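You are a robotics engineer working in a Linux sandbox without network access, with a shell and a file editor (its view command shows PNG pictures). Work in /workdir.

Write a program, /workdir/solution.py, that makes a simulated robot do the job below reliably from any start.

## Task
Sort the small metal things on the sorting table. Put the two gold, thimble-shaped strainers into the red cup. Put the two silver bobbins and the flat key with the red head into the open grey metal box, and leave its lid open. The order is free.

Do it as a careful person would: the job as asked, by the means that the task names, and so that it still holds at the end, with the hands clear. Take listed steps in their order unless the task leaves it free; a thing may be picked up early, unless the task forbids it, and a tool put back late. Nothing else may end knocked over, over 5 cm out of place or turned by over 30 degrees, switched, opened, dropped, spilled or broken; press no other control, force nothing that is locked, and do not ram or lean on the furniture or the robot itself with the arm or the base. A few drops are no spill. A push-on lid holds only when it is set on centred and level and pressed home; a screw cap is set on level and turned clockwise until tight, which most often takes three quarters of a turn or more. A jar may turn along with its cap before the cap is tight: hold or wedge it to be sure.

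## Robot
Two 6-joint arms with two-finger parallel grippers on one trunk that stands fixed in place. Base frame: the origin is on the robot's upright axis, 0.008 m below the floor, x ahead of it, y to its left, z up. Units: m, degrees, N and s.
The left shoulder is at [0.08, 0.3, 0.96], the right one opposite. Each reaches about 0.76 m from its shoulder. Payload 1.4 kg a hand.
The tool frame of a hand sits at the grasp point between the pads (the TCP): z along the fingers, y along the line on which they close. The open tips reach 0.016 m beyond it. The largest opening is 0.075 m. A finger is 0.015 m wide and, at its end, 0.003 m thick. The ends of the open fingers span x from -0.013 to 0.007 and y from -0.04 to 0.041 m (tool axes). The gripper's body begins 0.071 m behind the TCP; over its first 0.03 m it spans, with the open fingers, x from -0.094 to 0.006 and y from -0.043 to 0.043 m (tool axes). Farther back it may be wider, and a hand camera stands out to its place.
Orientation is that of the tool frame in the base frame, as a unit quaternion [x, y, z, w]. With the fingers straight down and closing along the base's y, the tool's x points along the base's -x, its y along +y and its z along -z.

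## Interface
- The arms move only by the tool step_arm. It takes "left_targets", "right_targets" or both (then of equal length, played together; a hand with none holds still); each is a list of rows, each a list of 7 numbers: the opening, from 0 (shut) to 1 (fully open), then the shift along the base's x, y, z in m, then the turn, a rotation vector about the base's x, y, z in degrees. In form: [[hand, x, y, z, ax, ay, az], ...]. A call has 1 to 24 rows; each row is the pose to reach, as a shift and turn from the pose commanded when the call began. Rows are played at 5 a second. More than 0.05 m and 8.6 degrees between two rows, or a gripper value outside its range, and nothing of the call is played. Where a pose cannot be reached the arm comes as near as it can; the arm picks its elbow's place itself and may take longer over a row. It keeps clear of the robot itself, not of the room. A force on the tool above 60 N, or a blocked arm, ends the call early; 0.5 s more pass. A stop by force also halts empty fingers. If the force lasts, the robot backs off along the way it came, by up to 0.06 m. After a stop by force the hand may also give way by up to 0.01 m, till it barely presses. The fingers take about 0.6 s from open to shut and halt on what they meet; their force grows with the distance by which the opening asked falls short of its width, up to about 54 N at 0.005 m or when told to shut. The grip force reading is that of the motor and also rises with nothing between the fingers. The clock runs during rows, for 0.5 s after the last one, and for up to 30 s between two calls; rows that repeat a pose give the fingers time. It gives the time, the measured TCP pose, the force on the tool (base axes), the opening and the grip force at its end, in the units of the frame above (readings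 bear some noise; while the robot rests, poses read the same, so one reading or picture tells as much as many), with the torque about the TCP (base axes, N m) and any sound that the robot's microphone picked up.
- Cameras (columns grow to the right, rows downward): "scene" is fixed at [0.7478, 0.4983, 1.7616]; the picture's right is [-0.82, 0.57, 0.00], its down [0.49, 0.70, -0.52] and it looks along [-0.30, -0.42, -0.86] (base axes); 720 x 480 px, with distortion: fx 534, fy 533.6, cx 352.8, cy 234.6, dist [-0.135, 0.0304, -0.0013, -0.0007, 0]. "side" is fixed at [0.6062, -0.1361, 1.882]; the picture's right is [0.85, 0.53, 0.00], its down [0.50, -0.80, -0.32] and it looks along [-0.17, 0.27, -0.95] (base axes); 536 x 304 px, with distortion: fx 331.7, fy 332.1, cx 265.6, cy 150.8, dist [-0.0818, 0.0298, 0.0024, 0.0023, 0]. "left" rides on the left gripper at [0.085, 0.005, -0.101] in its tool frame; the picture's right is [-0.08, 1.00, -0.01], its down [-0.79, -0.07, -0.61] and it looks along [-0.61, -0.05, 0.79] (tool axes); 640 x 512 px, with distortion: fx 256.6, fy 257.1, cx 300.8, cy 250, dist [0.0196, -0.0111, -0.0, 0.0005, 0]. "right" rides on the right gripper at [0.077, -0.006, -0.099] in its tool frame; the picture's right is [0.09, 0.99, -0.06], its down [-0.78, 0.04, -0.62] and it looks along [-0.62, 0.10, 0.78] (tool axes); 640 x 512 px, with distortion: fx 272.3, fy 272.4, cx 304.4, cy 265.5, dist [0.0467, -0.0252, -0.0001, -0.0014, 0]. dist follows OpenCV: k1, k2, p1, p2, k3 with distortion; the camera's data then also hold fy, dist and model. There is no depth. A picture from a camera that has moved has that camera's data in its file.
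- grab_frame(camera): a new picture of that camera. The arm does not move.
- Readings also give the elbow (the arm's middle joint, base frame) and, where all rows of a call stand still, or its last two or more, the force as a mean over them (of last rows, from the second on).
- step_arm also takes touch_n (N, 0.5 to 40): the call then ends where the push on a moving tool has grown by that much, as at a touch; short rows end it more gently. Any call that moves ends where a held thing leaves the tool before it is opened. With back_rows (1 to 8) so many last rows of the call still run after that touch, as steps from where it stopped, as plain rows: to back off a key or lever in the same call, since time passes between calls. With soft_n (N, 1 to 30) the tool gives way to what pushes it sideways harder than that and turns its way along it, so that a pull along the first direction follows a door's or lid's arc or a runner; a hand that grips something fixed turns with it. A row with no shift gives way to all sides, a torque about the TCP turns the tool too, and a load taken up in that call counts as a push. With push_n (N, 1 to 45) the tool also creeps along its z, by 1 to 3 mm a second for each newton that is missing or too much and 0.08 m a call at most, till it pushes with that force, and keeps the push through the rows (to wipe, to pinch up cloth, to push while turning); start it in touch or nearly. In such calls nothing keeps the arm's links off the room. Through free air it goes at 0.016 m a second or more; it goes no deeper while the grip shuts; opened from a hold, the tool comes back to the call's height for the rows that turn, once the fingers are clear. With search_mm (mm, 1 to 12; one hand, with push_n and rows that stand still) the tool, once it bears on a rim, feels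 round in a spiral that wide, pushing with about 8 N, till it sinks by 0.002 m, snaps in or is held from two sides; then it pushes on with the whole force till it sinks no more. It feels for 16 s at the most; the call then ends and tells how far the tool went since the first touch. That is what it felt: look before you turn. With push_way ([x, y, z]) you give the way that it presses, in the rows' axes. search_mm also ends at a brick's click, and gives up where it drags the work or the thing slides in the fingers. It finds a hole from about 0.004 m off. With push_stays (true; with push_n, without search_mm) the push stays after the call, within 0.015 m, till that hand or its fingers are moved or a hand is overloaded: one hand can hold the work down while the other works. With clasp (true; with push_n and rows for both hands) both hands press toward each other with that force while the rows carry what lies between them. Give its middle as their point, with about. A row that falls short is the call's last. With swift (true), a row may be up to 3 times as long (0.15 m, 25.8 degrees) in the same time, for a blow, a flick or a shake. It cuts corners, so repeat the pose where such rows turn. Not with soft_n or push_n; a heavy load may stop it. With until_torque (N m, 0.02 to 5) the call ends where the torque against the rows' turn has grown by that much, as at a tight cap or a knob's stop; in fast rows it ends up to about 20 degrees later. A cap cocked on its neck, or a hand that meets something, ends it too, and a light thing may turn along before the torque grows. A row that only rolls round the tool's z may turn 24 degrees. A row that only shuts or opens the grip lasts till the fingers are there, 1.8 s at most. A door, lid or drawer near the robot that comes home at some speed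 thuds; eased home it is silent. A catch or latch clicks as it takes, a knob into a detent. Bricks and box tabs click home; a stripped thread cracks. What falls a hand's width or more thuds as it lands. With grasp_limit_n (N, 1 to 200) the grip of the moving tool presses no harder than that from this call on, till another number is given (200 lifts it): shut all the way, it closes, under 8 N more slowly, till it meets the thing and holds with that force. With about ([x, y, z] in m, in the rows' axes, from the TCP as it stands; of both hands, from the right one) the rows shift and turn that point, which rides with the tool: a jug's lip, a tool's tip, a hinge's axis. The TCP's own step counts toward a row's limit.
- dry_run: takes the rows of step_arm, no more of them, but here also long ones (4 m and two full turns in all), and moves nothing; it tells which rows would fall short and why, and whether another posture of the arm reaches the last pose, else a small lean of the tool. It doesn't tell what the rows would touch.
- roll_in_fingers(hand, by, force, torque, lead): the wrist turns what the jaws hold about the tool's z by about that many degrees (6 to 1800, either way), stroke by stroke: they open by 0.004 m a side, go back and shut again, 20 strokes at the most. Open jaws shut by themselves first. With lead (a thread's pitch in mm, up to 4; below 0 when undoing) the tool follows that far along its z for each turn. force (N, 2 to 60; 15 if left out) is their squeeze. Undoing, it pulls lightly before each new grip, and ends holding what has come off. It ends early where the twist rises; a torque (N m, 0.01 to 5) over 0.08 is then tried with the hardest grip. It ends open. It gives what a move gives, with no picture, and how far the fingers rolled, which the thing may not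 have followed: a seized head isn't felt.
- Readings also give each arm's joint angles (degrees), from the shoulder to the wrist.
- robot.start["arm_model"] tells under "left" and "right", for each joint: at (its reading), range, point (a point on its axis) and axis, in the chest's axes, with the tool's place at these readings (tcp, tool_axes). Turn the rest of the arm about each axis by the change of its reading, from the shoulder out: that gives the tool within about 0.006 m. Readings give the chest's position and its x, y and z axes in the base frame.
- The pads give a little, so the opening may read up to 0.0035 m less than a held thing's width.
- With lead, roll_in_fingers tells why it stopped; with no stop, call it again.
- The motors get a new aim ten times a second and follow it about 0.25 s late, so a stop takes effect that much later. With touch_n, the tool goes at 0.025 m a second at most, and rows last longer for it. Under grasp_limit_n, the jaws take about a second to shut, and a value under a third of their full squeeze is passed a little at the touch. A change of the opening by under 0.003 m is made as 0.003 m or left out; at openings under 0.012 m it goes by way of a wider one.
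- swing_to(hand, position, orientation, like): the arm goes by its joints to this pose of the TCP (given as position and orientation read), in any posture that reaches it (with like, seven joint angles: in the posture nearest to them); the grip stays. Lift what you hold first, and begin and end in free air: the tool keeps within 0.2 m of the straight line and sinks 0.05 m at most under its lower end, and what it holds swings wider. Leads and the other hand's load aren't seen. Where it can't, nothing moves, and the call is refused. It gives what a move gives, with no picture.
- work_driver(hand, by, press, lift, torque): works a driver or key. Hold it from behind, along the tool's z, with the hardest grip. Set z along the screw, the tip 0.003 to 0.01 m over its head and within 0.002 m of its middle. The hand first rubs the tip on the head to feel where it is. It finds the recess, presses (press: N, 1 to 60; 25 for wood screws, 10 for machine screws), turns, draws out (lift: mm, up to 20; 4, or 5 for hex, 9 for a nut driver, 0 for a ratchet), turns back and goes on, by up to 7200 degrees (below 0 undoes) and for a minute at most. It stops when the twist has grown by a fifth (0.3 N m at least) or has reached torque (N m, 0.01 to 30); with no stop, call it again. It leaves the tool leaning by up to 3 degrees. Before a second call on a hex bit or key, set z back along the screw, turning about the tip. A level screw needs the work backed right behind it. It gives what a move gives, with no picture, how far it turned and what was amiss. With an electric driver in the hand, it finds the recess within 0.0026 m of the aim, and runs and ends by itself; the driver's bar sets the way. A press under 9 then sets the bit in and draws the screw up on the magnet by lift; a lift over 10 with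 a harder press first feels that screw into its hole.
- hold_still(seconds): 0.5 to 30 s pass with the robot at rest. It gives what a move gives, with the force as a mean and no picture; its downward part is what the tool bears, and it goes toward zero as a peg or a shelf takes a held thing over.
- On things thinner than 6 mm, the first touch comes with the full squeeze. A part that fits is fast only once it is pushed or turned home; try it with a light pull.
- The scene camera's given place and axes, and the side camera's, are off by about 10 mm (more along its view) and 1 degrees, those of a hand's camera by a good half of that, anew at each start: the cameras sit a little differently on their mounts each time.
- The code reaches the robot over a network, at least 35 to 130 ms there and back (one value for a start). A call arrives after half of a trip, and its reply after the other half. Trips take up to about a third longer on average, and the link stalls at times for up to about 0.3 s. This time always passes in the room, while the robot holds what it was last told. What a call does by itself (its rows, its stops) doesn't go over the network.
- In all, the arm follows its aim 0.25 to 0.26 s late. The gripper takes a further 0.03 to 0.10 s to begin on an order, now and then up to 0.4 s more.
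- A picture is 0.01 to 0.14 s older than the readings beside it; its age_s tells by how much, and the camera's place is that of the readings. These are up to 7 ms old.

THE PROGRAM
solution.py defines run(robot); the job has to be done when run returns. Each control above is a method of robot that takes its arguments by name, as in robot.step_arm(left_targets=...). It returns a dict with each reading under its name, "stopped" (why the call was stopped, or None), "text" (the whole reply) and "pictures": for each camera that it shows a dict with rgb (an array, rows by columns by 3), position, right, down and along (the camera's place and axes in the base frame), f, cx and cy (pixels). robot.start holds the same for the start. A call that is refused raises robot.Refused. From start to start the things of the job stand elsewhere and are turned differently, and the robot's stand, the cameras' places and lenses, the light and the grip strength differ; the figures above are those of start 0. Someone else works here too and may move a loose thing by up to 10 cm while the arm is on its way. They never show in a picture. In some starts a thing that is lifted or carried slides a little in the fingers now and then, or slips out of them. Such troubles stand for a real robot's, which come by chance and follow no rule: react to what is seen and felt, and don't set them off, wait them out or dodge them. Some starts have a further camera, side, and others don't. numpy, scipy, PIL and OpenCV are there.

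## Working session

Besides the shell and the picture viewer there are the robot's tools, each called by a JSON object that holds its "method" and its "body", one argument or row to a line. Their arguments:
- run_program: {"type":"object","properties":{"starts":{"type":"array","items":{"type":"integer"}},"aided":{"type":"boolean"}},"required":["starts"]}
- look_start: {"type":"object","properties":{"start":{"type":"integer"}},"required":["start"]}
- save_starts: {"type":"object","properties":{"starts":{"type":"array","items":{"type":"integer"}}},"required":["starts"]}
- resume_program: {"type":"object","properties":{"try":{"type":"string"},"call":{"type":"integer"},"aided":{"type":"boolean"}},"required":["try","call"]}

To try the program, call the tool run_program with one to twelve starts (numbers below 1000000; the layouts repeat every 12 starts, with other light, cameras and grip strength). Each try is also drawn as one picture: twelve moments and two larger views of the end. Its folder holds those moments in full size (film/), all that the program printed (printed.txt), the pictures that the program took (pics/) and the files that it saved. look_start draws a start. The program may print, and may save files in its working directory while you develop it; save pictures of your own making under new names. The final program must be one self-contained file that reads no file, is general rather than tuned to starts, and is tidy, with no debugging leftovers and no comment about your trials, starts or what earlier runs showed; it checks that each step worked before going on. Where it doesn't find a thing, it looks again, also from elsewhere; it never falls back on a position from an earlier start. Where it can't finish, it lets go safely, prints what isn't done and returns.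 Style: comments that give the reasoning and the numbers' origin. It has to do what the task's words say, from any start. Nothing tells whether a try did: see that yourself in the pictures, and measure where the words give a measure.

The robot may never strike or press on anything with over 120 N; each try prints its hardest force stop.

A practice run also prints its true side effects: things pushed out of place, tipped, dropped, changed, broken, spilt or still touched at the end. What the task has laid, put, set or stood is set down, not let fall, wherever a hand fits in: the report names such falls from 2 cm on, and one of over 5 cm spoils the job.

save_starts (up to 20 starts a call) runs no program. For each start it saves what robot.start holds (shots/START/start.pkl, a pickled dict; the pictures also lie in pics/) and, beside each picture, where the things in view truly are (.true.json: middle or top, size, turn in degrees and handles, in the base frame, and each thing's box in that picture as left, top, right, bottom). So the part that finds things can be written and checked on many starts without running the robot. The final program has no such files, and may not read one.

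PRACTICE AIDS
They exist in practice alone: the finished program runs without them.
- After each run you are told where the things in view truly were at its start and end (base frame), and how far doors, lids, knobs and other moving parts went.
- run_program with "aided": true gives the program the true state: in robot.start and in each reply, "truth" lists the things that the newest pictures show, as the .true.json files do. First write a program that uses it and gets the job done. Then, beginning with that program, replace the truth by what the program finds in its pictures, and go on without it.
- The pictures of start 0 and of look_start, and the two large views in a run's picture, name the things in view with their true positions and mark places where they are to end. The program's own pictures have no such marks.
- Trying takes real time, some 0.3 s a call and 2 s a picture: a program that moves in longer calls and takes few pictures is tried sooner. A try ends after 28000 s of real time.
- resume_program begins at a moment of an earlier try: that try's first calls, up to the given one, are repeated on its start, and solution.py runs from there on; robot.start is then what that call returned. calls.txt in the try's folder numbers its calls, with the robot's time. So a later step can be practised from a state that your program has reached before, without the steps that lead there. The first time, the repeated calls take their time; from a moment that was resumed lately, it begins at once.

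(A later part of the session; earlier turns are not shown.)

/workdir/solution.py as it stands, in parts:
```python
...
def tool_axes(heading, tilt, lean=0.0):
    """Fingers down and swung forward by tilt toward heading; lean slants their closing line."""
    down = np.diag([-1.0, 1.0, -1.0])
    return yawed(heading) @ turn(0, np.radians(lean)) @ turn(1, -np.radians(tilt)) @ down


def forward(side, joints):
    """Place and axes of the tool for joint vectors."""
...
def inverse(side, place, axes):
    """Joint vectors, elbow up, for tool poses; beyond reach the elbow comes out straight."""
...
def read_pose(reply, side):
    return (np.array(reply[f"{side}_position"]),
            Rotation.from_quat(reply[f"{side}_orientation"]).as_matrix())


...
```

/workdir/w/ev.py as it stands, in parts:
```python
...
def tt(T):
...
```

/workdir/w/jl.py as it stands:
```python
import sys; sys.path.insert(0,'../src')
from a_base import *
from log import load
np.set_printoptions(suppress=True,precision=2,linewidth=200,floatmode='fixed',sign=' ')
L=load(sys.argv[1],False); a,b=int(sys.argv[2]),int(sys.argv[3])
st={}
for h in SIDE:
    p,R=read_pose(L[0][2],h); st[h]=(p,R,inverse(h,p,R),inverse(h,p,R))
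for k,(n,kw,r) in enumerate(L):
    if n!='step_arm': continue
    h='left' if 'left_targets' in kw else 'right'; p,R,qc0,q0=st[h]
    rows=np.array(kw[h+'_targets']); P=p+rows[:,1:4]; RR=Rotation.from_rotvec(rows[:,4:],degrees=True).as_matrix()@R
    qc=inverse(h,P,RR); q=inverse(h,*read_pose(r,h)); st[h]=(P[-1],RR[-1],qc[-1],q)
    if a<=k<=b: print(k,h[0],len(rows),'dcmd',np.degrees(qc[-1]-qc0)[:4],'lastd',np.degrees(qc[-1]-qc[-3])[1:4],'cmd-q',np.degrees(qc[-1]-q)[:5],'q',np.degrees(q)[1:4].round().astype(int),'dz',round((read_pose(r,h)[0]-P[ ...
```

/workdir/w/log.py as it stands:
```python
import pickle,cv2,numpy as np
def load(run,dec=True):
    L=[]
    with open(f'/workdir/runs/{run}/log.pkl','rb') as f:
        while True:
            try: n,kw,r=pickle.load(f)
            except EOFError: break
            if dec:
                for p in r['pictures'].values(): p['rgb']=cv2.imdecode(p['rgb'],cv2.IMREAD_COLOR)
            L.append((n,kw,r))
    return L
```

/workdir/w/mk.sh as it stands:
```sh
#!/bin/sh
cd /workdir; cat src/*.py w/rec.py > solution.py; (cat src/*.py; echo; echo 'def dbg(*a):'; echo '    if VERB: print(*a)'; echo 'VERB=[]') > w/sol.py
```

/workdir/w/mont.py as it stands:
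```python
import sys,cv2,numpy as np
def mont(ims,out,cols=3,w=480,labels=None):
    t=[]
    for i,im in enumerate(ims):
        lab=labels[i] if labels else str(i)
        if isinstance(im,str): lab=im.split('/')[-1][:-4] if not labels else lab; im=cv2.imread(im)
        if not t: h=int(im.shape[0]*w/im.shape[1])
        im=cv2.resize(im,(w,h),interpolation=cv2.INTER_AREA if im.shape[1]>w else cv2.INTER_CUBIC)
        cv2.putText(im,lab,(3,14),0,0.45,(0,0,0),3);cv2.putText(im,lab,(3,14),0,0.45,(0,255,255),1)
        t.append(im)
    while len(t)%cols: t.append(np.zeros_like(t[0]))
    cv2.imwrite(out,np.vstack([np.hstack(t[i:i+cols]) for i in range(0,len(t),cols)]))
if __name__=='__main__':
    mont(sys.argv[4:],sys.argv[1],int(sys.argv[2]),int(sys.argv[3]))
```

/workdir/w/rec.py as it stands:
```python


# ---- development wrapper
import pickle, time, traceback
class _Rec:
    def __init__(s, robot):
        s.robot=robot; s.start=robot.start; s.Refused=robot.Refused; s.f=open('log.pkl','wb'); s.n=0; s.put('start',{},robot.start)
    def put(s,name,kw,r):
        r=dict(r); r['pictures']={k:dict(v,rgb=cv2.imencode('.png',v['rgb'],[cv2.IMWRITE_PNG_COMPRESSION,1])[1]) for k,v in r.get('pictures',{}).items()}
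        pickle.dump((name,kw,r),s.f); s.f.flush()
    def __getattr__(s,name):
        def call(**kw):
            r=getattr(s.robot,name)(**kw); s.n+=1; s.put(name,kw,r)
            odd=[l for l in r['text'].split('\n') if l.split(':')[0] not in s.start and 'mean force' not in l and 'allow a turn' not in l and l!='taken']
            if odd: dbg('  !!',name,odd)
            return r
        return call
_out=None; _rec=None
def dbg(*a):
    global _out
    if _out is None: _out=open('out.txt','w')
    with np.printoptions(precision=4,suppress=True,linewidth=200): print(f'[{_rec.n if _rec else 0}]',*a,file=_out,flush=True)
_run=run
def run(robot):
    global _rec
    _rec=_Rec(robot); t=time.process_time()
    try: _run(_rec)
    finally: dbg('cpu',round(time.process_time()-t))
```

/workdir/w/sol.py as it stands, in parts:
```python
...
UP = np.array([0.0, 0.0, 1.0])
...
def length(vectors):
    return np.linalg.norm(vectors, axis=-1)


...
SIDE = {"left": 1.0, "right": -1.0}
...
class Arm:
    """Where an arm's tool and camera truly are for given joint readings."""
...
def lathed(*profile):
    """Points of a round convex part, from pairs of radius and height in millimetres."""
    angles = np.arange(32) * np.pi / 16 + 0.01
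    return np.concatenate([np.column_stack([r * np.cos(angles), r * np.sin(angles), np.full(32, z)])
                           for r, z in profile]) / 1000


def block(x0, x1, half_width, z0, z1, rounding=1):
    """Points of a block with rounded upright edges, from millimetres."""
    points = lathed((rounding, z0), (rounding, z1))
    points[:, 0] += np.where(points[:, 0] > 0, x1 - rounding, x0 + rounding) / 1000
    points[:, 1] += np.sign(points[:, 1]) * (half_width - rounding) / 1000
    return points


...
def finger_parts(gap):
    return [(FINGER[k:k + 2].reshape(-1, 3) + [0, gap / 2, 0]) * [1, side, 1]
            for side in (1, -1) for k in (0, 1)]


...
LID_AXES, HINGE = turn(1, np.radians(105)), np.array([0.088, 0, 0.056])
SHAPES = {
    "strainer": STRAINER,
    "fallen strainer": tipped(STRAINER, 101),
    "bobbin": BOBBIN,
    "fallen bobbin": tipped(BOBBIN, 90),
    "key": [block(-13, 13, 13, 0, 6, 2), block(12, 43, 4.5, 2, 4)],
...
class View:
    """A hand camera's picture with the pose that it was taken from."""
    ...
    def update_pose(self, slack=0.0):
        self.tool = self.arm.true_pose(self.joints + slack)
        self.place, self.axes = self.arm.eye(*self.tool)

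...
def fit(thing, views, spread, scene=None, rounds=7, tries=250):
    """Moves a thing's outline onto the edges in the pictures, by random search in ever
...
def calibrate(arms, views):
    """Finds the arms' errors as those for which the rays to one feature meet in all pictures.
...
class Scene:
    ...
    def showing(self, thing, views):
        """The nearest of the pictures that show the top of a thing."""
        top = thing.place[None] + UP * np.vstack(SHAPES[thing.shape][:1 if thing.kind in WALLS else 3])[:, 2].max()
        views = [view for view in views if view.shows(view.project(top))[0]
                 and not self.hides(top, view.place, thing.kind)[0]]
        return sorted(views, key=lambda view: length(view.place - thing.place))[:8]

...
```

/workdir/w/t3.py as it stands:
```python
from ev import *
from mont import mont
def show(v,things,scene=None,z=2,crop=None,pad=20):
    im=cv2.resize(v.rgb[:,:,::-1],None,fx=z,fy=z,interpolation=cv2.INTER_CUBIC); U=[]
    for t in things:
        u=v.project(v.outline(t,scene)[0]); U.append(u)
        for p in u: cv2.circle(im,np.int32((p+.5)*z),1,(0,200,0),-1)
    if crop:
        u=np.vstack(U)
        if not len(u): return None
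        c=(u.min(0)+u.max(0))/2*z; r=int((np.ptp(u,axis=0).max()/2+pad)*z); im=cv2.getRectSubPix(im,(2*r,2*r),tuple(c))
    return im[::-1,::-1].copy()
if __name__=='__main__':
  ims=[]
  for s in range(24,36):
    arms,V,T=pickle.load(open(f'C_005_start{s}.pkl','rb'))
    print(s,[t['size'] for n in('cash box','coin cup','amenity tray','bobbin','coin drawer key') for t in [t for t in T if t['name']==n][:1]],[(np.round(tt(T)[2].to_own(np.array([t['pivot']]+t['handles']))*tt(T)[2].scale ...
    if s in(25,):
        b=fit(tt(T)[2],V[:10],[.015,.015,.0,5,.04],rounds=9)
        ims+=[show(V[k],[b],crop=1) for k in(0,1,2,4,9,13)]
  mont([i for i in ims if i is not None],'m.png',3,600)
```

```bash
cd /workdir/w && sed -i '1,2c import sys\nfrom sol import *' jl.py && sh mk.sh && python jl.py 006_start25 54 92; python jl.py 006_start25 145 156
```

```text
54 r 11 dcmd [-18.85  -3.55  39.22 -60.35] lastd [ 0.26  1.01 -2.18] cmd-q [-0.23  0.74  0.06 -0.24  0.51] q [ 26  86  25] dz 6.4 [-0.08  0.07 -0.09]
56 r 5 dcmd [-0.13  1.38  4.15 -5.45] lastd [ 0.27  0.64 -0.90] cmd-q [-0.12  0.79  0.20 -0.20  0.34] q [ 28  90  19] dz 7.8 [ 0.09 -0.13  0.20]
57 r 4 dcmd [ 0.31  0.06  0.13  0.14] lastd [ 0.01  0.03  0.03] cmd-q [ 0.15  0.83  0.02  0.05 -0.17] q [ 28  90  19] dz 7.5 [-0.02 -0.04  0.11]
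59 r 6 dcmd [ 0.35  1.39  2.95 -4.41] lastd [ 0.17  0.31 -0.48] cmd-q [ 0.17  0.77  0.40 -0.51 -0.13] q [ 29  92  15] dz 8.2 [-0.07  0.18 -0.24]
60 r 4 dcmd [-0.35  0.38  1.15 -1.68] lastd [ 0.10  0.28 -0.42] cmd-q [-0.02  0.75  0.32 -0.43  0.35] q [ 30  94  14] dz 7.6 [ 0.02  0.05 -0.08]
61 r 3 dcmd [ 0.00  0.00  0.00  0.00] lastd [ 0.00  0.00  0.00] cmd-q [-0.10  0.74 -0.21  0.26  0.26] q [ 30  94  13] dz 5.7 [ 0.01 -0.07  0.01]
62 r 6 dcmd [ -0.00  -4.43 -12.38  15.59] lastd [-0.19 -1.55  1.73] cmd-q [ 0.02 -0.89 -0.93  0.26  0.11] q [ 27  83  29] dz -13.3 [ 0.01 -0.01  0.02]
63 r 11 dcmd [ 15.32  32.77 -52.66  13.53] lastd [ 3.06 -5.74  2.37] cmd-q [ 0.19  0.41 -1.03  0.28  0.14] q [ 58  30  42] dz -1.9 [-0.06  0.05 -0.09]
65 r 4 dcmd [ 0.09  0.21  0.47 -1.24] lastd [ 0.05  0.11 -0.16] cmd-q [ 0.26  0.16  0.80 -1.08 -0.21] q [ 59  29  42] dz 4.3 [ 0.08 -0.19  0.09]
66 r 4 dcmd [ 0.07 -0.65  1.95 -0.67] lastd [-0.14  0.34 -0.16] cmd-q [ 0.21 -0.51  1.14 -1.26 -0.30] q [ 59  30  42] dz -1.0 [-0.13  0.41 -0.33]
67 r 4 dcmd [-0.14 -0.71 -0.36 -0.23] lastd [-0.16 -0.10 -0.06] cmd-q [ 0.14 -0.80  0.54 -0.78 -0.06] q [ 58  30  41] dz -7.1 [ 0.18 -0.43  0.20]
68 r 10 dcmd [  0.05  -2.44  16.59 -13.08] lastd [ 0.06  0.51 -0.50] cmd-q [ 0.11 -0.93  0.24 -0.45 -0.09] q [ 56  47  28] dz -9.7 [-0.11  0.18 -0.10]
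69 r 4 dcmd [-0.21 -0.22 -1.43  0.93] lastd [-0.04 -0.28  0.23] cmd-q [-0.01 -0.72 -0.31  0.20 -0.02] q [ 56  46  28] dz -9.5 [ 0.12 -0.25  0.22]
70 r 4 dcmd [ 0.07  0.67  1.22  0.01] lastd [ 0.17  0.30  0.00] cmd-q [ 0.03 -0.23  0.21 -0.31  0.25] q [ 56  47  28] dz -1.8 [-0.06  0.16 -0.10]
71 r 5 dcmd [-0.01  0.41  3.04 -4.45] lastd [ 0.12  0.46 -0.63] cmd-q [-0.04  0.10  0.39 -0.83  0.36] q [ 56  50  24] dz 1.6 [ 0.05 -0.11  0.13]
72 r 3 dcmd [ 0.00  0.00  0.00  0.00] lastd [ 0.00  0.00  0.00] cmd-q [-0.00  0.12 -0.00 -0.45  0.38] q [ 56  50  24] dz 0.1 [ 0.08 -0.10  0.01]
73 r 6 dcmd [  0.00   1.89 -15.48  13.55] lastd [ 0.53 -2.30  1.76] cmd-q [-0.06  1.03 -1.39  0.93  0.34] q [ 57  36  36] dz 4.0 [ 0.10 -0.20  0.14]
75 r 9 dcmd [  4.36 -51.15  78.32 -23.21] lastd [-2.26  2.61 -0.09] cmd-q [ 0.22 -0.56  0.17 -0.11 -0.31] q [   7  113   14] dz -3.3 [ 0.06  0.03  0.01]
77 r 4 dcmd [ 0.22  3.01  2.44 -4.87] lastd [ 0.54  0.58 -1.22] cmd-q [ 0.15  0.45  0.53 -0.46 -0.14] q [   9  115   10] dz 5.6 [-0.03  0.04  0.02]
78 r 4 dcmd [-0.19  0.09  0.32 -0.35] lastd [ 0.02  0.08 -0.09] cmd-q [ 0.11  0.63  0.23 -0.29 -0.02] q [   9  116    9] dz 5.4 [ 0.05 -0.08  0.05]
80 r 6 dcmd [ 0.14  1.92  3.05 -4.91] lastd [ 0.23  0.32 -0.55] cmd-q [ 0.03  0.56  0.35 -0.48 -0.17] q [  11  119    4] dz 5.1 [ 0.06 -0.01 -0.03]
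81 r 4 dcmd [-0.48  0.55  0.89 -1.58] lastd [ 0.14  0.22 -0.40] cmd-q [-0.11  0.64  0.37 -0.61  0.17] q [  12  120    3] dz 5.5 [ 0.10 -0.08  0.12]
82 r 3 dcmd [ 0.00  0.00  0.00  0.00] lastd [ 0.00  0.00  0.00] cmd-q [-0.03  0.54  0.06 -0.06  0.04] q [  12  120    2] dz 4.1 [-0.00  0.11 -0.13]
83 r 6 dcmd [  0.00  -6.04 -11.30  16.12] lastd [-0.37 -1.34  1.71] cmd-q [ 0.02 -0.61 -0.79  0.48 -0.14] q [   7  109   18] dz -8.6 [ 0.09 -0.04  0.00]
84 r 11 dcmd [ -4.24  50.63 -78.83  30.63] lastd [ 4.42 -8.39  4.02] cmd-q [-0.03  0.47 -0.47 -0.12 -0.49] q [ 56  30  49] dz 1.5 [-0.16  0.40 -0.23]
86 r 4 dcmd [-0.29  0.83 -1.12  0.13] lastd [ 0.21 -0.30  0.04] cmd-q [-0.17  0.23  0.59 -0.73 -0.20] q [ 57  28  50] dz 4.5 [-0.43  0.88 -0.57]
87 r 4 dcmd [-0.14 -0.63  1.76 -1.13] lastd [-0.15  0.24 -0.14] cmd-q [-0.26  0.02 -2.20  0.75  0.42] q [ 57  33  47] dz -12.5 [ 0.10 -0.17  0.15]
88 r 4 dcmd [ 0.02  0.56 -5.49  3.45] lastd [ 0.28 -1.25  0.76] cmd-q [-0.06  0.76 -2.12  0.85  0.35] q [ 57  27  51] dz -3.8 [ 0.08 -0.09  0.09]
89 r 11 dcmd [  4.97 -51.19  84.78 -34.20] lastd [-1.54  1.96 -0.42] cmd-q [ 0.19 -0.75  0.39 -0.92 -0.01] q [   7  109   18] dz -5.1 [ 0.06 -0.07  0.03]
90 r 11 dcmd [ -0.31   5.14  10.23 -15.15] lastd [ 0.24  0.37 -0.64] cmd-q [ 0.04  0.51  0.22 -0.77  0.17] q [  11  120    3] dz 3.3 [-0.02  0.04 -0.07]
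91 r 3 dcmd [ 0.00  0.00  0.00  0.00] lastd [ 0.00  0.00  0.00] cmd-q [ 0.01  0.47  0.26 -0.81  0.24] q [  11  120    3] dz 3.2 [ 0.05  0.08 -0.11]
92 r 5 dcmd [ 0.00 -4.76 -7.79 11.33] lastd [-0.50 -1.27  1.78] cmd-q [ 0.11 -0.69 -0.42  0.27  0.03] q [   7  113   13] dz -7.2 [ 0.04 -0.01  0.04]
145 r 6 dcmd [  0.00  -4.10 -11.94  14.82] lastd [-0.17 -1.47  1.64] cmd-q [-0.04 -0.81 -0.82  0.26  0.15] q [ 27  82  29] dz -12.0 [-0.02  0.16 -0.14]
146 r 8 dcmd [ -5.60  31.60 -53.70  22.27] lastd [ 4.20 -8.05  3.79] cmd-q [-0.12  1.16 -2.68  1.19 -0.46] q [ 56  31  50] dz -2.7 [ 0.06 -0.10  0.02]
148 r 4 dcmd [-0.23 -0.65  1.92 -2.32] lastd [-0.13  0.21 -0.40] cmd-q [-0.25 -0.32 -0.14 -0.60 -0.21] q [ 57  30  50] dz -5.7 [-0.08  0.22 -0.26]
149 r 4 dcmd [-0.13 -1.54  1.28 -0.99] lastd [-0.24  0.34 -0.25] cmd-q [-0.25 -0.75 -0.66 -0.03  0.29] q [ 56  32  48] dz -12.3 [ 0.23 -0.38  0.30]
150 r 9 dcmd [-0.03  4.07  1.20 -0.87] lastd [ 0.23 -0.14  0.03] cmd-q [-0.12  1.11 -1.48  0.63  0.25] q [ 58  34  47] dz 3.4 [ 0.13 -0.30  0.23]
151 r 4 dcmd [ 0.41  1.49 -2.08  1.66] lastd [ 0.38 -0.41  0.29] cmd-q [ 0.20  1.28 -1.43  0.87 -0.17] q [ 59  32  48] dz 6.0 [ 0.20 -0.27  0.21]
152 r 4 dcmd [ 0.11  0.08  1.60 -1.00] lastd [ 0.02  0.18 -0.11] cmd-q [ 0.14  0.89 -0.84  0.26 -0.22] q [ 60  33  48] dz 4.4 [-0.17  0.32 -0.20]
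153 r 5 dcmd [-0.37 -2.90  6.17 -4.90] lastd [-0.26  0.91 -0.76] cmd-q [-0.08 -1.07 -0.11 -0.38  0.38] q [ 59  38  43] dz -12.6 [-0.02 -0.02 -0.04]
154 r 3 dcmd [ 0.00  0.00  0.00  0.00] lastd [ 0.00  0.00  0.00] cmd-q [-0.09 -0.13 -1.75  0.85  0.40] q [ 58  40  42] dz -10.9 [ 0.22 -0.36  0.29]
155 r 5 dcmd [  0.03   3.78 -15.54  10.96] lastd [ 1.29 -4.09  2.55] cmd-q [ 0.20  0.56  0.16 -0.09  0.26] q [ 61  22  54] dz 6.7 [-0.27  0.49 -0.21]
```

```bash
cd /workdir && cat src/*.py > solution.py && cat >> solution.py <<'EOF'

def run(robot):
    h='right'; r=robot.start; qc=inverse(h,*read_pose(r,h))
    def go(q,n):
        nonlocal qc
        Q=np.linspace(qc,q,n+1); P,R=forward(h,Q)
        rows=np.column_stack([np.ones(n),P[1:]-P[0],Rotation.from_matrix(R[1:]@R[0].T).as_rotvec(degrees=True)])
        robot.step_arm(right_targets=rows.tolist()); qc=q
        for s in (.5,.5,2): robot.hold_still(seconds=s)
    go(inverse(h,np.array([.4,-.3,1.05]),tool_axes(0,20)),10)
    for el in (32,50):
        go(np.radians([0,72-el*.6-5,el,70-el*.6,0,0]),16)
        for d in ([0,0,0,0,0,0],[0,-3,6,-3,0,0],[0,-.5,1,-.5,0,0],[0,3.5,-7,3.5,0,0],[0,.5,-1,.5,0,0],[0,2,0,0,0,0],[0,.3,0,0,0,0],[0,.3,0,0,0,0],[0,-.3,0,0,0,0],[0,-.3,0,0,0,0],[0,-.3,0,0,0,0],[0,-.3,0,0,0,0],[0,-.3,0,0,0,0],[0,-.3,0,0,0,0],[0,-.3,0,0,0,0],[0,0,2,0,0,0],[0,0,.3,0,0,0],[0,0,.3,0,0,0],[0,0,-.3,0,0,0],[0,0,-.3,0,0,0],[0,0,-.3,0,0,0],[0,0,-.3,0,0,0],[0,0,-.3,0,0,0],[0,0,-.3,0,0,0]):
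            go(qc+np.radians(d),4)
EOF
cat w/rec.py >> solution.py
```

```text
(no output)
```

{"method": "run_program", "body": {
  "starts": [25],
  "aided": true
}}

```text
start 25: the program ran to its end; ended at 310 s after 204 calls; force stops 0; side effects: none; picture: runs/007_start25/film.png
truly, at the start (base frame, m): inlet strainer middle [0.441, -0.082, 0.88], turned -14.0 degrees; coin cup middle [0.628, -0.021, 0.881], turned 83.0 degrees; inlet strainer middle [0.576, -0.198, 0.876], turned 70.0 degrees; bobbin middle [0.479, 0.022, 0.866], turned 168.0 degrees; cash box middle [0.576, 0.232, 0.88], turned -95.0 degrees; bobbin middle [0.44, 0.375, 0.862], turned -34.0 degrees; coin drawer key middle [0.424, 0.153, 0.859], turned 26.0 degrees; amenity tray middle [0.481, -0.046, 0.863], turned -108.0 degrees; cash box lid middle [0.697, 0.221, 0.981], turned to 105.0 degrees (shut 0.0, open 105.0); table napkin middle [0.521, 0.615, 0.874], its own corners [[0.549, 0.702, 0.856], [0.596, 0.562, 0.893], [0.505, 0.485, 0.858], [0.479, 0.646, 0.856]], 35% lying open; ticket printer print key middle [0.751, 0.211, 0.904], slid to -0.0 (shut 0.0, open 0.003); laundry scale tare button middle [0.761, -0.131, 0.92], slid to -0.0 (shut 0.0, open 0.002); ticket printer middle [0.798, 0.207, 0.911], turned -95.0 degrees; wool scarf middle [0.693, 0.633, 0.893], its own corners [[0.703, 0.439, 0.882], [0.805, 0.376, 0.879], [0.635, 0.793, 0.895], [0.577, 0.874, 0.857]], 20% lying open
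truly, at the end (base frame, m): inlet strainer middle [0.441, -0.082, 0.88], turned -14.0 degrees; coin cup middle [0.628, -0.021, 0.881], turned 83.0 degrees; inlet strainer middle [0.576, -0.198, 0.876], turned 70.0 degrees; bobbin middle [0.479, 0.022, 0.866], turned 168.0 degrees; cash box middle [0.576, 0.232, 0.88], turned -95.0 degrees; bobbin middle [0.44, 0.375, 0.862], turned -34.0 degrees; coin drawer key middle [0.424, 0.153, 0.859], turned 26.0 degrees; laundry scale tare button middle [0.761, -0.131, 0.92], slid to -0.0 (shut 0.0, open 0.002); cash box lid middle [0.697, 0.221, 0.981], turned to 105.0 degrees (shut 0.0, open 105.0); table napkin middle [0.521, 0.615, 0.874], its own corners [[0.549, 0.702, 0.856], [0.596, 0.562, 0.893], [0.505, 0.485, 0.858], [0.479, 0.646, 0.856]], 35% lying open; amenity tray middle [0.481, -0.046, 0.863], turned -108.0 degrees; laundry scale middle [0.912, -0.094, 1.066], turned -99.0 degrees; ticket printer print key middle [0.751, 0.211, 0.904], slid to -0.0 (shut 0.0, open 0.003); ticket printer middle [0.798, 0.207, 0.911], turned -95.0 degrees; wool scarf middle [0.693, 0.633, 0.893], its own corners [[0.703, 0.439, 0.882], [0.805, 0.376, 0.879], [0.635, 0.793, 0.895], [0.577, 0.874, 0.857]], 20% lying open
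truly, parts that move: cash box lid turns from 0 (shut) to 105 (open) degrees: 105 at the start, 105 to 105 on the way, 105 at the end; ticket printer print key slides from 0 (shut) to 3 (open) mm: -0 at the start, -0 to -0 on the way, -0 at the end; laundry scale tare button slides from 0 (shut) to 2 (open) mm: -0 at the start, -0 to -0 on the way, -0 at the end
```

```bash
cd /workdir/w && cat > jl2.py <<'EOF'
from sol import *
from log import load
np.set_printoptions(suppress=True,precision=1,linewidth=200,floatmode='fixed',sign=' ')
L=load('007_start25',False); h='right'
p,R=read_pose(L[0][2],h); qc0=inverse(h,p,R)
for k in range(1,len(L),4):
    n,kw,r=L[k]; rows=np.array(kw[h+'_targets']); p=p+rows[-1,1:4]; R=Rotation.from_rotvec(rows[-1,4:],degrees=True).as_matrix()@R
    qc=inverse(h,p,R)
    print(np.degrees(qc-qc0)[1:4],*[np.degrees(qc)[1:4]-np.array(L[k+j][2][h+'_joint angles'])[[1,3,4]] for j in (0,1,3)],'dz',np.array([(read_pose(L[k+j][2],h)[0]-p)[2]*1000 for j in range(4)]),'dx',np.array([(read_pose(L[k+j][2],h)[0]-p)[0]*1000 for j in (0,3)]), round(L[k][2]['time_s']-L[k-1][2]['time_s'],1)); qc0=qc
EOF
python jl2.py
```

```text
[-18.8 -13.4  12.6] [-0.6 -0.5  0.4] [-0.6 -0.6  0.4] [-0.6 -0.6  0.4] dz [-5.7 -5.7 -5.7 -5.7] dx [ 0.9  1.0] 2.6
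[ 39.8 -47.8 -21.4] [ 1.2 -1.0  0.4] [ 1.2 -1.0  0.4] [ 1.2 -1.0  0.4] dz [ 6.5  6.6  6.6  6.6] dx [-2.2 -2.3] 3.8
[ 0.0  0.0  0.0] [ 1.2 -1.0  0.4] [ 1.2 -1.0  0.4] [ 1.2 -1.0  0.4] dz [ 6.6  6.6  6.6  6.6] dx [-2.3 -2.3] 1.3
[-3.0  6.0 -3.0] [-1.2  0.5 -0.6] [-1.2  0.5 -0.6] [-1.2  0.5 -0.6] dz [-10.0 -10.1 -10.1 -10.1] dx [ 0.8  0.8] 1.3
[-0.5  1.0 -0.5] [-1.1  0.4 -0.5] [-1.1  0.4 -0.5] [-1.1  0.4 -0.5] dz [-9.2 -9.2 -9.2 -9.2] dx [ 0.5  0.5] 1.4
[ 3.5 -7.0  3.5] [ 1.1 -1.2  0.9] [ 1.1 -1.2  0.9] [ 1.1 -1.2  0.9] dz [ 6.0  6.1  6.1  6.1] dx [-0.8 -0.8] 1.3
[ 0.5 -1.0  0.5] [ 0.6 -0.4  0.6] [ 0.6 -0.4  0.6] [ 0.6 -0.4  0.6] dz [ 5.0  5.0  5.0  5.0] dx [ 0.3  0.3] 1.4
[ 2.0 -0.0  0.0] [ 1.2 -0.7  0.7] [ 1.2 -0.7  0.7] [ 1.2 -0.7  0.7] dz [ 9.0  8.8  8.8  8.8] dx [-0.7 -0.7] 1.3
[ 0.3  0.0 -0.0] [ 1.0 -0.6  0.5] [ 1.0 -0.6  0.5] [ 1.0 -0.6  0.5] dz [ 7.6  7.7  7.7  7.7] dx [-0.6 -0.6] 1.4
[ 0.3  0.0 -0.0] [ 0.8 -0.8  0.5] [ 0.8 -0.8  0.5] [ 0.8 -0.8  0.5] dz [ 4.7  4.6  4.6  4.6] dx [-0.5 -0.5] 1.3
[-0.3 -0.0  0.0] [ 0.4 -0.2  0.2] [ 0.4 -0.2  0.2] [ 0.4 -0.2  0.2] dz [ 3.3  3.3  3.3  3.3] dx [-0.3 -0.3] 1.4
[-0.3 -0.0  0.0] [-0.3  1.4 -0.8] [-0.3  1.4 -0.8] [-0.3  1.4 -0.8] dz [ 4.2  4.2  4.2  4.2] dx [-0.1 -0.1] 1.3
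[-0.3  0.0 -0.0] [-0.2 -0.6  0.5] [-0.2 -0.6  0.5] [-0.2 -0.6  0.5] dz [-5.0 -4.8 -4.8 -4.8] dx [ 0.8  0.8] 1.3
[-0.3 -0.0  0.0] [-0.1 -0.4  0.2] [-0.1 -0.4  0.2] [-0.1 -0.4  0.2] dz [-2.8 -3.2 -3.2 -3.2] dx [ 0.4  0.4] 1.4
[-0.3  0.0 -0.0] [-0.5  1.1 -0.5] [-0.5  1.1 -0.5] [-0.5  1.1 -0.5] dz [ 1.0  1.0  1.0  1.0] dx [ 0.7  0.7] 1.3
[-0.3  0.0 -0.0] [-0.8  1.6 -1.0] [-0.8  1.6 -1.0] [-0.8  1.6 -1.0] dz [ 0.5  0.0  0.0  0.0] dx [ 0.5  0.5] 1.5
[-0.3 -0.0  0.0] [-0.3 -0.7  0.4] [-0.3 -0.7  0.4] [-0.3 -0.7  0.4] dz [-6.1 -6.2 -6.2 -6.2] dx [ 0.4  0.4] 1.3
[ 0.0  2.0  0.0] [ 0.4 -1.9  0.9] [ 0.4 -1.6  0.9] [ 0.4 -1.6  0.9] dz [-6.6 -4.8 -4.8 -4.8] dx [-0.7 -0.1] 1.4
[-0.0  0.3  0.0] [ 0.3 -0.3  0.1] [ 0.3 -0.3  0.1] [ 0.3 -0.3  0.1] dz [ 1.3  1.2  1.2  1.2] dx [-0.7 -0.7] 1.3
[ 0.0  0.3 -0.0] [ 0.3 -1.4  0.8] [ 0.3 -1.4  0.8] [ 0.3 -1.4  0.8] dz [-3.8 -3.9 -3.9 -3.9] dx [-0.3 -0.3] 1.4
[-0.0 -0.3  0.0] [ 0.3 -0.4  0.3] [ 0.3 -0.4  0.3] [ 0.3 -0.4  0.3] dz [ 0.6  0.6  0.6  0.6] dx [-0.4 -0.4] 1.3
[ 0.0 -0.3 -0.0] [-0.0 -0.3  0.3] [-0.0 -0.3  0.3] [-0.0 -0.3  0.3] dz [-1.6 -1.7 -1.7 -1.7] dx [ 0.3  0.3] 1.4
[ 0.0 -0.3  0.0] [-0.1  0.5 -0.2] [-0.1  0.5 -0.2] [-0.1  0.5 -0.2] dz [ 1.8  1.9  1.9  1.9] dx [ 0.0  0.0] 1.3
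[-0.0 -0.3 -0.0] [-0.1  0.5 -0.3] [-0.1  0.6 -0.3] [-0.1  0.6 -0.3] dz [ 1.3  2.1  2.1  2.1] dx [ 0.1  0.1] 1.3
[ 0.0 -0.3  0.0] [-0.2  0.6 -0.5] [-0.2  0.6 -0.5] [-0.2  0.6 -0.5] dz [ 1.0  1.1  1.1  1.1] dx [-0.3 -0.3] 1.4
[-0.0 -0.3 -0.0] [-0.2  0.5 -0.4] [-0.2  0.5 -0.4] [-0.2  0.5 -0.4] dz [-0.1  0.3  0.3  0.3] dx [-0.3 -0.3] 1.3
[-11.8  18.2 -11.3] [-1.0  0.3 -0.5] [-1.0  0.3 -0.5] [-1.0  0.3 -0.5] dz [-8.6 -8.6 -8.6 -8.6] dx [ 0.7  0.7] 3.8
[ 0.0  0.0  0.0] [-1.0  0.3 -0.5] [-1.0  0.3 -0.5] [-1.0  0.3 -0.5] dz [-8.6 -8.6 -8.6 -8.6] dx [ 0.7  0.7] 1.3
[-3.0  6.0 -3.0] [-1.2  0.9 -0.8] [-1.0  0.6 -0.7] [-1.0  0.6 -0.7] dz [-7.5 -7.7 -7.7 -7.7] dx [ 1.3  0.7] 1.4
[-0.5  1.0 -0.5] [-1.0  0.4 -0.5] [-0.9  0.3 -0.5] [-0.9  0.3 -0.5] dz [-8.2 -8.6 -8.6 -8.6] dx [ 0.5  0.3] 1.3
[ 3.5 -7.0  3.5] [ 0.7 -0.6  0.5] [ 0.7 -0.6  0.5] [ 0.7 -0.6  0.5] dz [ 4.4  4.4  4.4  4.4] dx [-1.1 -1.1] 1.4
[ 0.5 -1.0  0.5] [ 0.5  0.0  0.3] [ 0.5  0.0  0.3] [ 0.5  0.0  0.3] dz [ 5.2  5.3  5.3  5.3] dx [-0.1 -0.1] 1.3
[ 2.0  0.0 -0.0] [ 0.8 -0.4  0.5] [ 0.8 -0.4  0.5] [ 0.8 -0.4  0.5] dz [ 7.0  6.9  6.9  6.9] dx [-0.4 -0.4] 1.4
[ 0.3  0.0 -0.0] [ 0.6  0.1 -0.1] [ 0.6  0.1 -0.1] [ 0.6  0.1 -0.1] dz [ 7.0  7.0  7.0  7.0] dx [-0.9 -0.9] 1.3
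[ 0.3  0.0 -0.0] [ 0.7 -0.5  0.3] [ 0.7 -0.5  0.3] [ 0.7 -0.5  0.3] dz [ 3.8  4.0  4.0  4.0] dx [-1.0 -1.0] 1.3
[-0.3 -0.0  0.0] [ 0.3  0.3 -0.1] [ 0.2  0.3 -0.1] [ 0.2  0.3 -0.1] dz [ 4.1  4.0  4.0  4.0] dx [-0.3 -0.2] 1.4
[-0.3 -0.0  0.0] [-0.1 -0.5  0.6] [-0.1 -0.5  0.6] [-0.1 -0.5  0.6] dz [-3.2 -3.2 -3.2 -3.2] dx [ 0.6  0.6] 1.3
[-0.3 -0.0  0.0] [-0.3  0.1 -0.1] [-0.3  0.1 -0.1] [-0.3  0.1 -0.1] dz [-3.2 -3.3 -3.2 -3.2] dx [ 0.4  0.4] 1.4
[-0.3  0.0  0.0] [-0.6  0.2  0.1] [-0.6  0.2  0.1] [-0.6  0.2  0.1] dz [-4.6 -4.4 -4.4 -4.4] dx [ 1.5  1.4] 1.3
[-0.3 -0.0  0.0] [-0.9  0.4 -0.1] [-0.9  0.4 -0.1] [-0.9  0.4 -0.1] dz [-6.4 -6.4 -6.4 -6.4] dx [ 1.8  1.8] 1.4
[-0.3  0.0 -0.0] [-0.8 -0.2  0.3] [-0.8 -0.2  0.3] [-0.8 -0.2  0.3] dz [-8.9 -8.9 -8.9 -8.9] dx [ 1.7  1.7] 1.3
[-0.3 -0.0  0.0] [-0.9 -0.2  0.2] [-0.9 -0.2  0.2] [-0.9 -0.2  0.2] dz [-9.3 -9.4 -9.4 -9.4] dx [ 1.8  1.8] 1.4
[-0.0  2.0 -0.0] [-0.3  0.1  0.2] [-0.3  0.1  0.2] [-0.3  0.1  0.2] dz [-1.1 -1.1 -1.1 -1.1] dx [ 1.4  1.4] 1.3
[ 0.0  0.3  0.0] [-0.2 -0.6  0.5] [-0.2 -0.6  0.5] [-0.2 -0.6  0.5] dz [-4.9 -4.8 -4.8 -4.8] dx [ 0.6  0.6] 1.3
[-0.0  0.3 -0.0] [-0.2  0.2 -0.2] [-0.2  0.2 -0.2] [-0.2  0.2 -0.2] dz [-1.0 -1.0 -1.0 -1.0] dx [-0.3 -0.3] 1.3
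[ 0.0 -0.3  0.0] [-0.2  0.2 -0.4] [-0.2  0.2 -0.4] [-0.2  0.2 -0.4] dz [-0.6 -0.6 -0.6 -0.6] dx [-0.6 -0.6] 1.4
[-0.0 -0.3  0.0] [-0.2 -0.2  0.1] [-0.2 -0.2  0.1] [-0.2 -0.2  0.1] dz [-2.7 -2.6 -2.6 -2.6] dx [ 0.1 -0.0] 1.3
[ 0.0 -0.3 -0.0] [-0.2 -0.3  0.2] [-0.2 -0.3  0.2] [-0.2 -0.3  0.2] dz [-2.9 -2.8 -2.8 -2.8] dx [ 0.2  0.2] 1.4
[ 0.0 -0.3  0.0] [-0.1 -0.2 -0.0] [-0.1 -0.2 -0.0] [-0.1 -0.2 -0.0] dz [-3.0 -3.0 -3.0 -3.0] dx [-0.5 -0.5] 1.3
[-0.0 -0.3 -0.0] [-0.1  0.0 -0.2] [-0.1  0.0 -0.2] [-0.1  0.0 -0.2] dz [-1.7 -1.7 -1.7 -1.7] dx [-0.5 -0.5] 1.4
[ 0.0 -0.3  0.0] [-0.1  0.3 -0.2] [-0.1  0.2 -0.2] [-0.1  0.2 -0.2] dz [ 0.6  0.4  0.4  0.4] dx [ 0.2  0.2] 1.3
```

```bash
cd /workdir/w && cat > cal2.py <<'EOF'
# rebuild views of a real run: first 24 pictures are the survey
import sys,time,pickle
from sol import *
from log import load
for run in sys.argv[1:]:
    L=load(run); arms={h:Arm(h,L[0][2]) for h in SIDE}; V=[]
    for k,(n,kw,r) in enumerate(L):
        if n=='step_arm': last=r
        if n=='grab_frame' and kw['camera'] in SIDE:
            h=kw['camera']; v=View(r['pictures'][h],arms[h],finger_parts(last[h+'_finger_gap'])); v.truth=r.get('truth'); v.k=k; v.survey=len(V)<24; V.append(v)
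    m=calibrate(list(arms.values()),V[:24])
    for v in V[24:]: v.update_pose()
    for v in V:
        for a in('free','lab','hsv'): v.__dict__.pop(a,None)
    pickle.dump((arms,V,L[0][2].get('truth')),open(f'C_{run}.pkl','wb'))
EOF
export OMP_NUM_THREADS=1 OPENBLAS_NUM_THREADS=1; python cal2.py 006_start25 && cat > t7.py <<'EOF'
from t3 import *
arms,V,T=pickle.load(open('C_006_start25.pkl','rb')); T=[replace(t,place=t.place-.0045*UP) for t in tt(T)]
K={v.k:v for v in V}
mont([show(K[k],[t for t in T if t.shape in 'box cup']) for k in(186,188,198,215,227,234,64,74,147,156,114,116)],'m.png',3,640)
EOF
python t7.py
```

```text
(no output)
```

View /workdir/w/m.png

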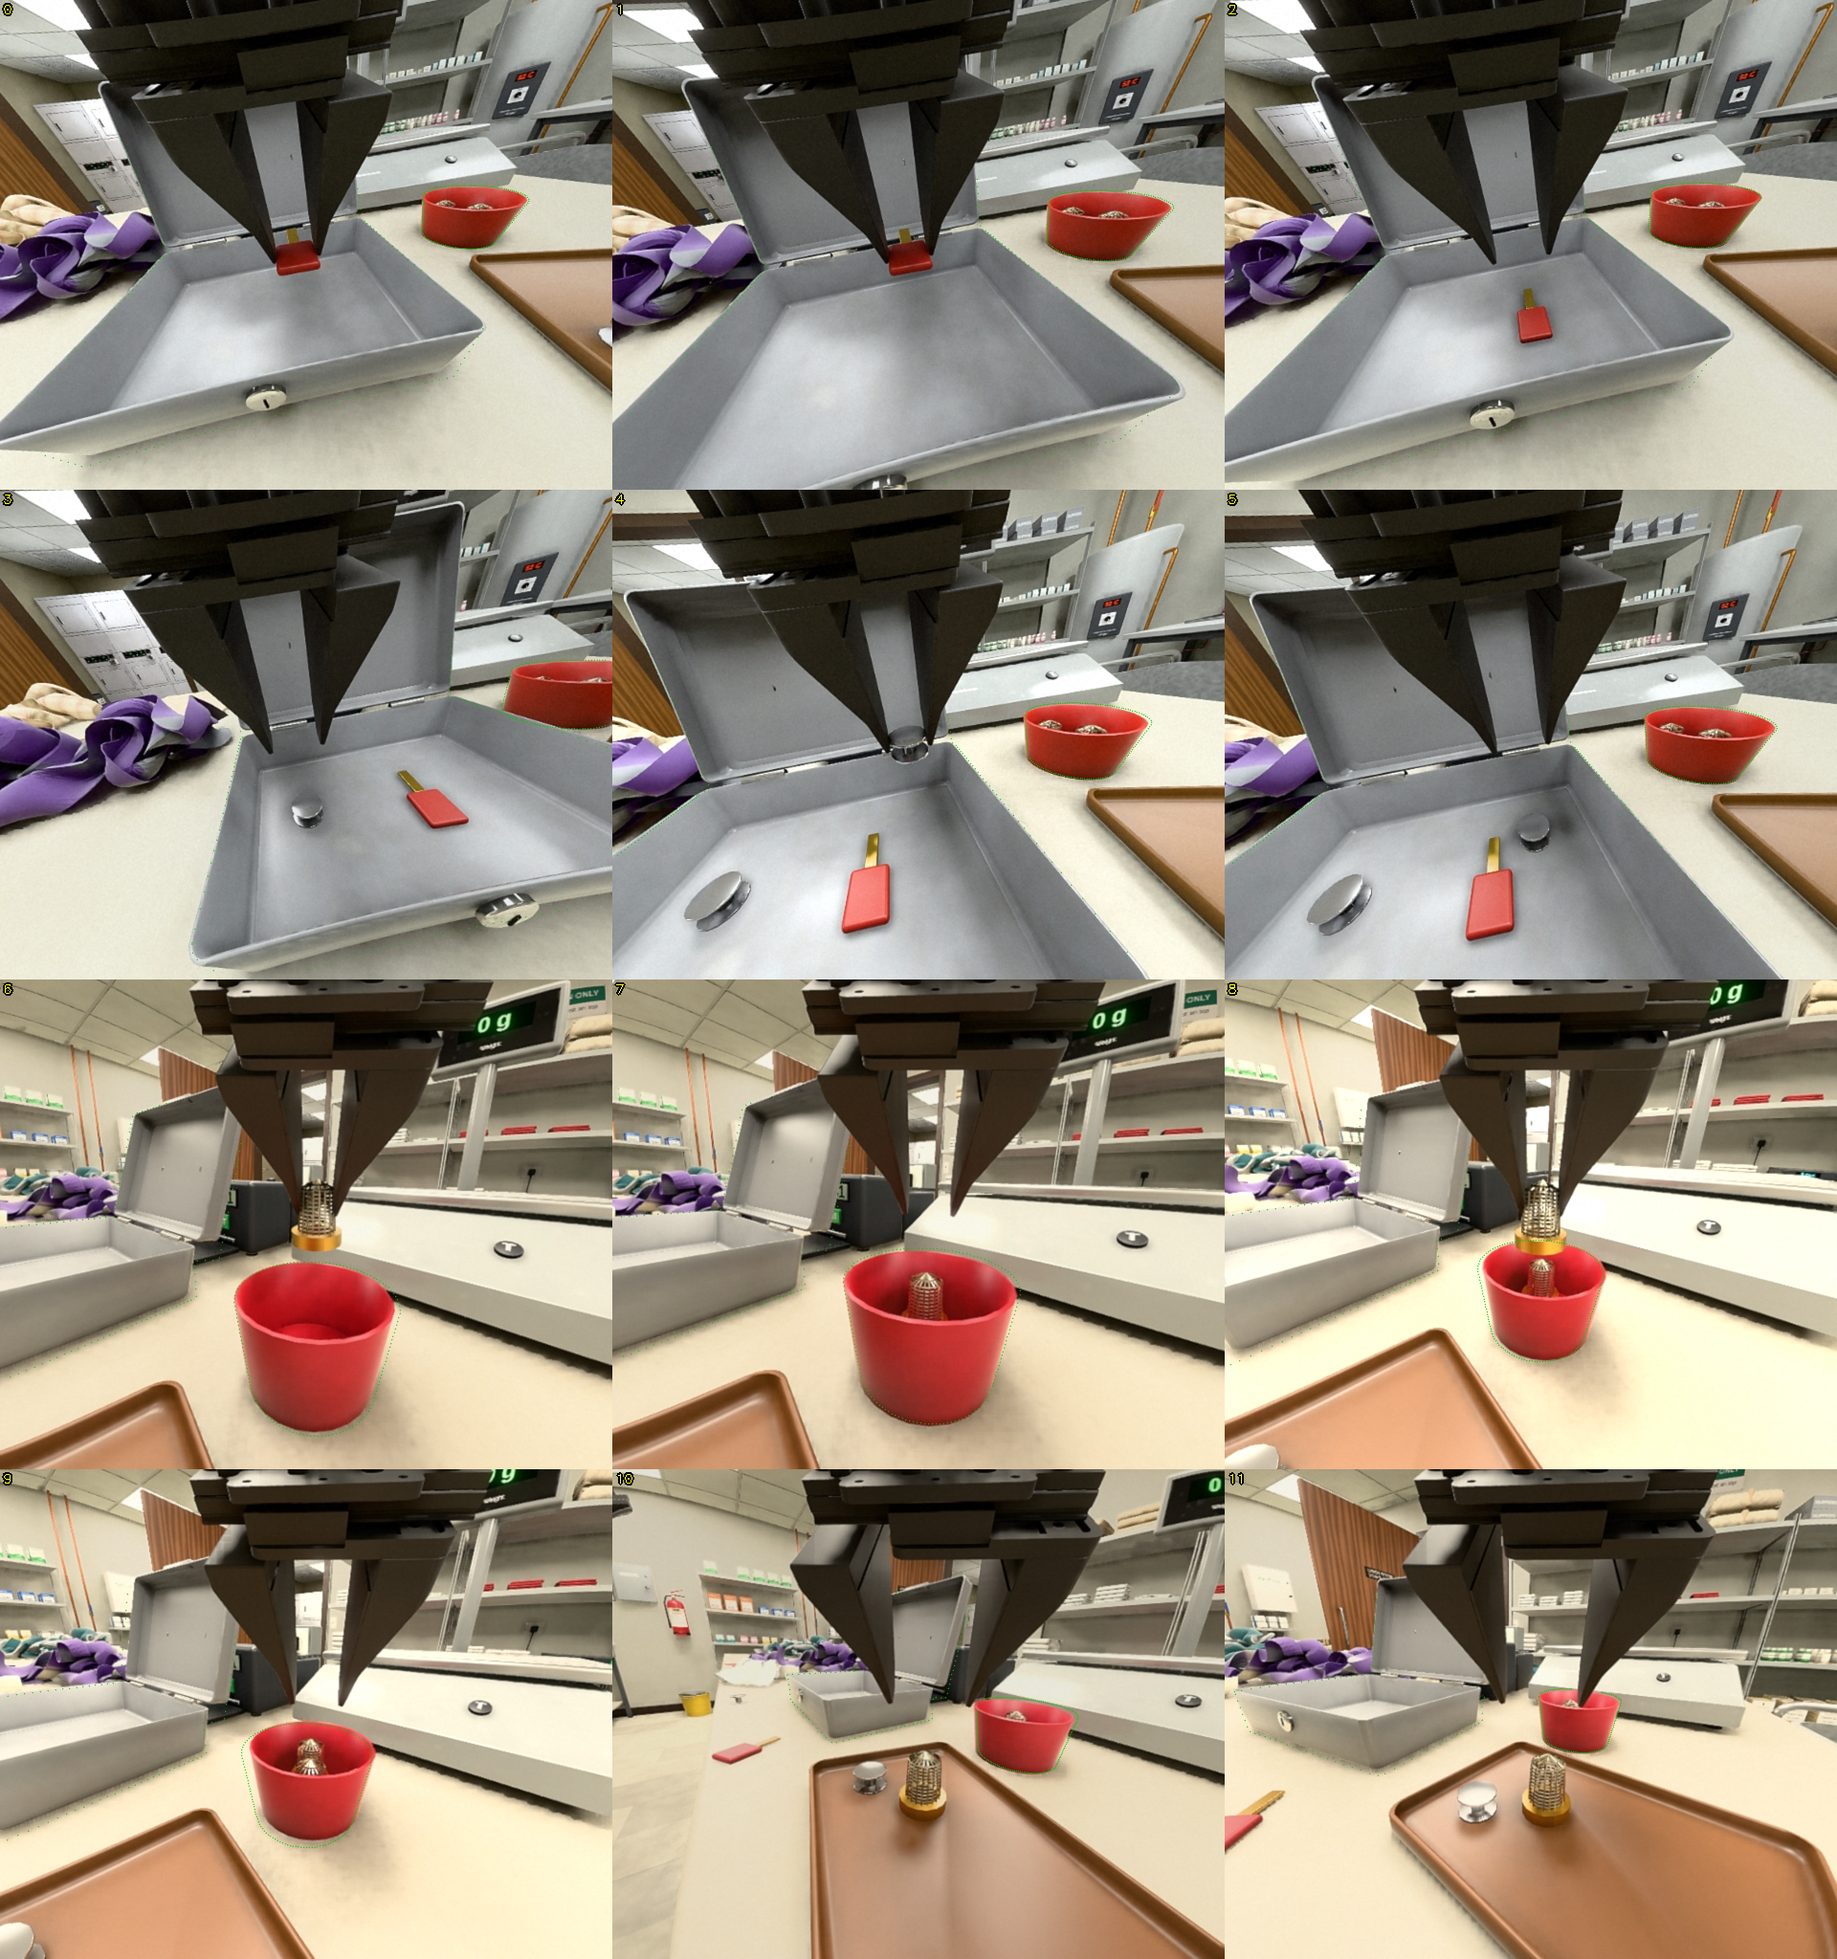

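```bash
cd /workdir/w && cat > shp2.py <<'EOF'
from t3 import *
import sol
what=sys.argv[1]
def make(P):
    if what=='box':
        f,b,w,h,ins,z0,r,l0,l1,lw,lz0,lz1,lins=P
        return [np.vstack([block(-f+ins,b-ins,w-ins,z0,z0+.1,r),block(-f,b,w,h-1,h,r)]),
                np.vstack([block(-l0,l1,lw,lz0,lz0+1,r),block(-l0+lins,l1,lw-lins,lz1-.1,lz1,r)])@LID_AXES.T+HINGE]
    if what=='strainer':
        a,h,b,c,z1,z2,t=P; return [lathed((a,0),(a,h)),lathed((b,h),(c,z1),(t,z2))]
    if what=='bobbin':
        a,h,t,c=P; return [lathed((a,0),(a,t)),lathed((c,0),(c,h)),lathed((a,h-t),(a,h))]
    if what=='cup':
        a,b,h=P; return [lathed((a,0),(b,h))]
P=np.array({'box':[82,82,125,51,4,0,7,163,20,125,0,24,3],'strainer':[16,6,12.5,10,35,40,1.5],'bobbin':[12.5,13,1,4],'cup':[37.5,45,50.5]}[what],float)
D=[]
for s in sys.argv[2:]:
    arms,V,T=pickle.load(open(f'C_005_start{s}.pkl','rb')); sc=pickle.load(open(f'S_005_start{s}.pkl','rb'))
    for t in [*sc.vessels.values(),*sc.things]:
        if t.shape==what:
            S=[v for v in V if v.truth and any(u.shape==what and length((u.place-t.place)[:2])<.008 for u in tt(v.truth))]
            S=sorted(S,key=lambda v:length(v.place-t.place))[:14] if what=='box' else sc.showing(t,S)
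            D.append([t,S,sc])
for it in range(5):
    SHAPES[what]=make(P)
    for d in D: d[0]=fit(d[0],d[1],[.003,.003,0,1*(what=='box'),.01*(what=='box')*(it==0)],None,5,200)
    sc_=lambda:np.mean([fit(t,S,[0]*5,None,1,0).match for t,S,_ in D])
    print(P,round(sc_(),3),np.int32([d[0].match*100 for d in D]),flush=True)
    st=(2 if what=='box' else .5)*(1,1,.5,.5,.25)[it]
    for j in range(len(P)):
        R=[]
        for k in(0,-1,1,-2,2):
            Q=P.copy(); Q[j]+=k*st
            if what!='box' and Q[j]<=0: continue
            SHAPES[what]=make(Q); R.append((sc_(),-abs(k),k))
        P[j]+=max(R)[2]*st
print(P)
EOF
export OMP_NUM_THREADS=1 OPENBLAS_NUM_THREADS=1; free -g; (python shp2.py box 24 25 26 27 28 29 30 31 > o1 2>&1 &  python shp2.py strainer 24 25 26 27 28 29 30 31 > o2 2>&1; python shp2.py bobbin 24 25 26 27 28 29 30 >> o2 2>&1; wait); cat o1 o2
```

```text
               total        used        free      shared  buff/cache   available
Mem:               3           0           3           0           0           3
Swap:              0           0           0
Traceback (most recent call last):
  File "/workdir/w/shp2.py", line 26, in <module>
    for d in D: d[0]=fit(d[0],d[1],[.003,.003,0,1*(what=='box'),.01*(what=='box')*(it==0)],None,5,200)
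                     ~~~^^^^^^^^^^^^^^^^^^^^^^^^^^^^^^^^^^^^^^^^^^^^^^^^^^^^^^^^^^^^^^^^^^^^^^^^^^^^^^
  File "/workdir/w/sol.py", line 398, in fit
    points, normals = view.outline(thing, scene)
                      ~~~~~~~~~~~~^^^^^^^^^^^^^^
  File "/workdir/w/sol.py", line 358, in outline
    seen = self.shows(self.project(points))
  File "/workdir/w/sol.py", line 318, in shows
    rows, columns = self.free.shape
                    ^^^^^^^^^
  File "/workdir/w/sol.py", line 312, in free
    for part in self.in_front:
                ^^^^^^^^^^^^^
AttributeError: 'View' object has no attribute 'in_front'
Traceback (most recent call last):
  File "/workdir/w/shp2.py", line 22, in <module>
    S=sorted(S,key=lambda v:length(v.place-t.place))[:14] if what=='box' else sc.showing(t,S)
                                                                              ~~~~~~~~~~^^^^^
  File "/workdir/w/sol.py", line 630, in showing
    views = [view for view in views if view.shows(view.project(top))[0]
                                       ~~~~~~~~~~^^^^^^^^^^^^^^^^^^^
  File "/workdir/w/sol.py", line 318, in shows
    rows, columns = self.free.shape
                    ^^^^^^^^^
  File "/workdir/w/sol.py", line 312, in free
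    for part in self.in_front:
                ^^^^^^^^^^^^^
AttributeError: 'View' object has no attribute 'in_front'
Traceback (most recent call last):
  File "/workdir/w/shp2.py", line 22, in <module>
    S=sorted(S,key=lambda v:length(v.place-t.place))[:14] if what=='box' else sc.showing(t,S)
                                                                              ~~~~~~~~~~^^^^^
  File "/workdir/w/sol.py", line 630, in showing
    views = [view for view in views if view.shows(view.project(top))[0]
                                       ~~~~~~~~~~^^^^^^^^^^^^^^^^^^^
  File "/workdir/w/sol.py", line 318, in shows
    rows, columns = self.free.shape
                    ^^^^^^^^^
  File "/workdir/w/sol.py", line 312, in free
    for part in self.in_front:
                ^^^^^^^^^^^^^
AttributeError: 'View' object has no attribute 'in_front'
```

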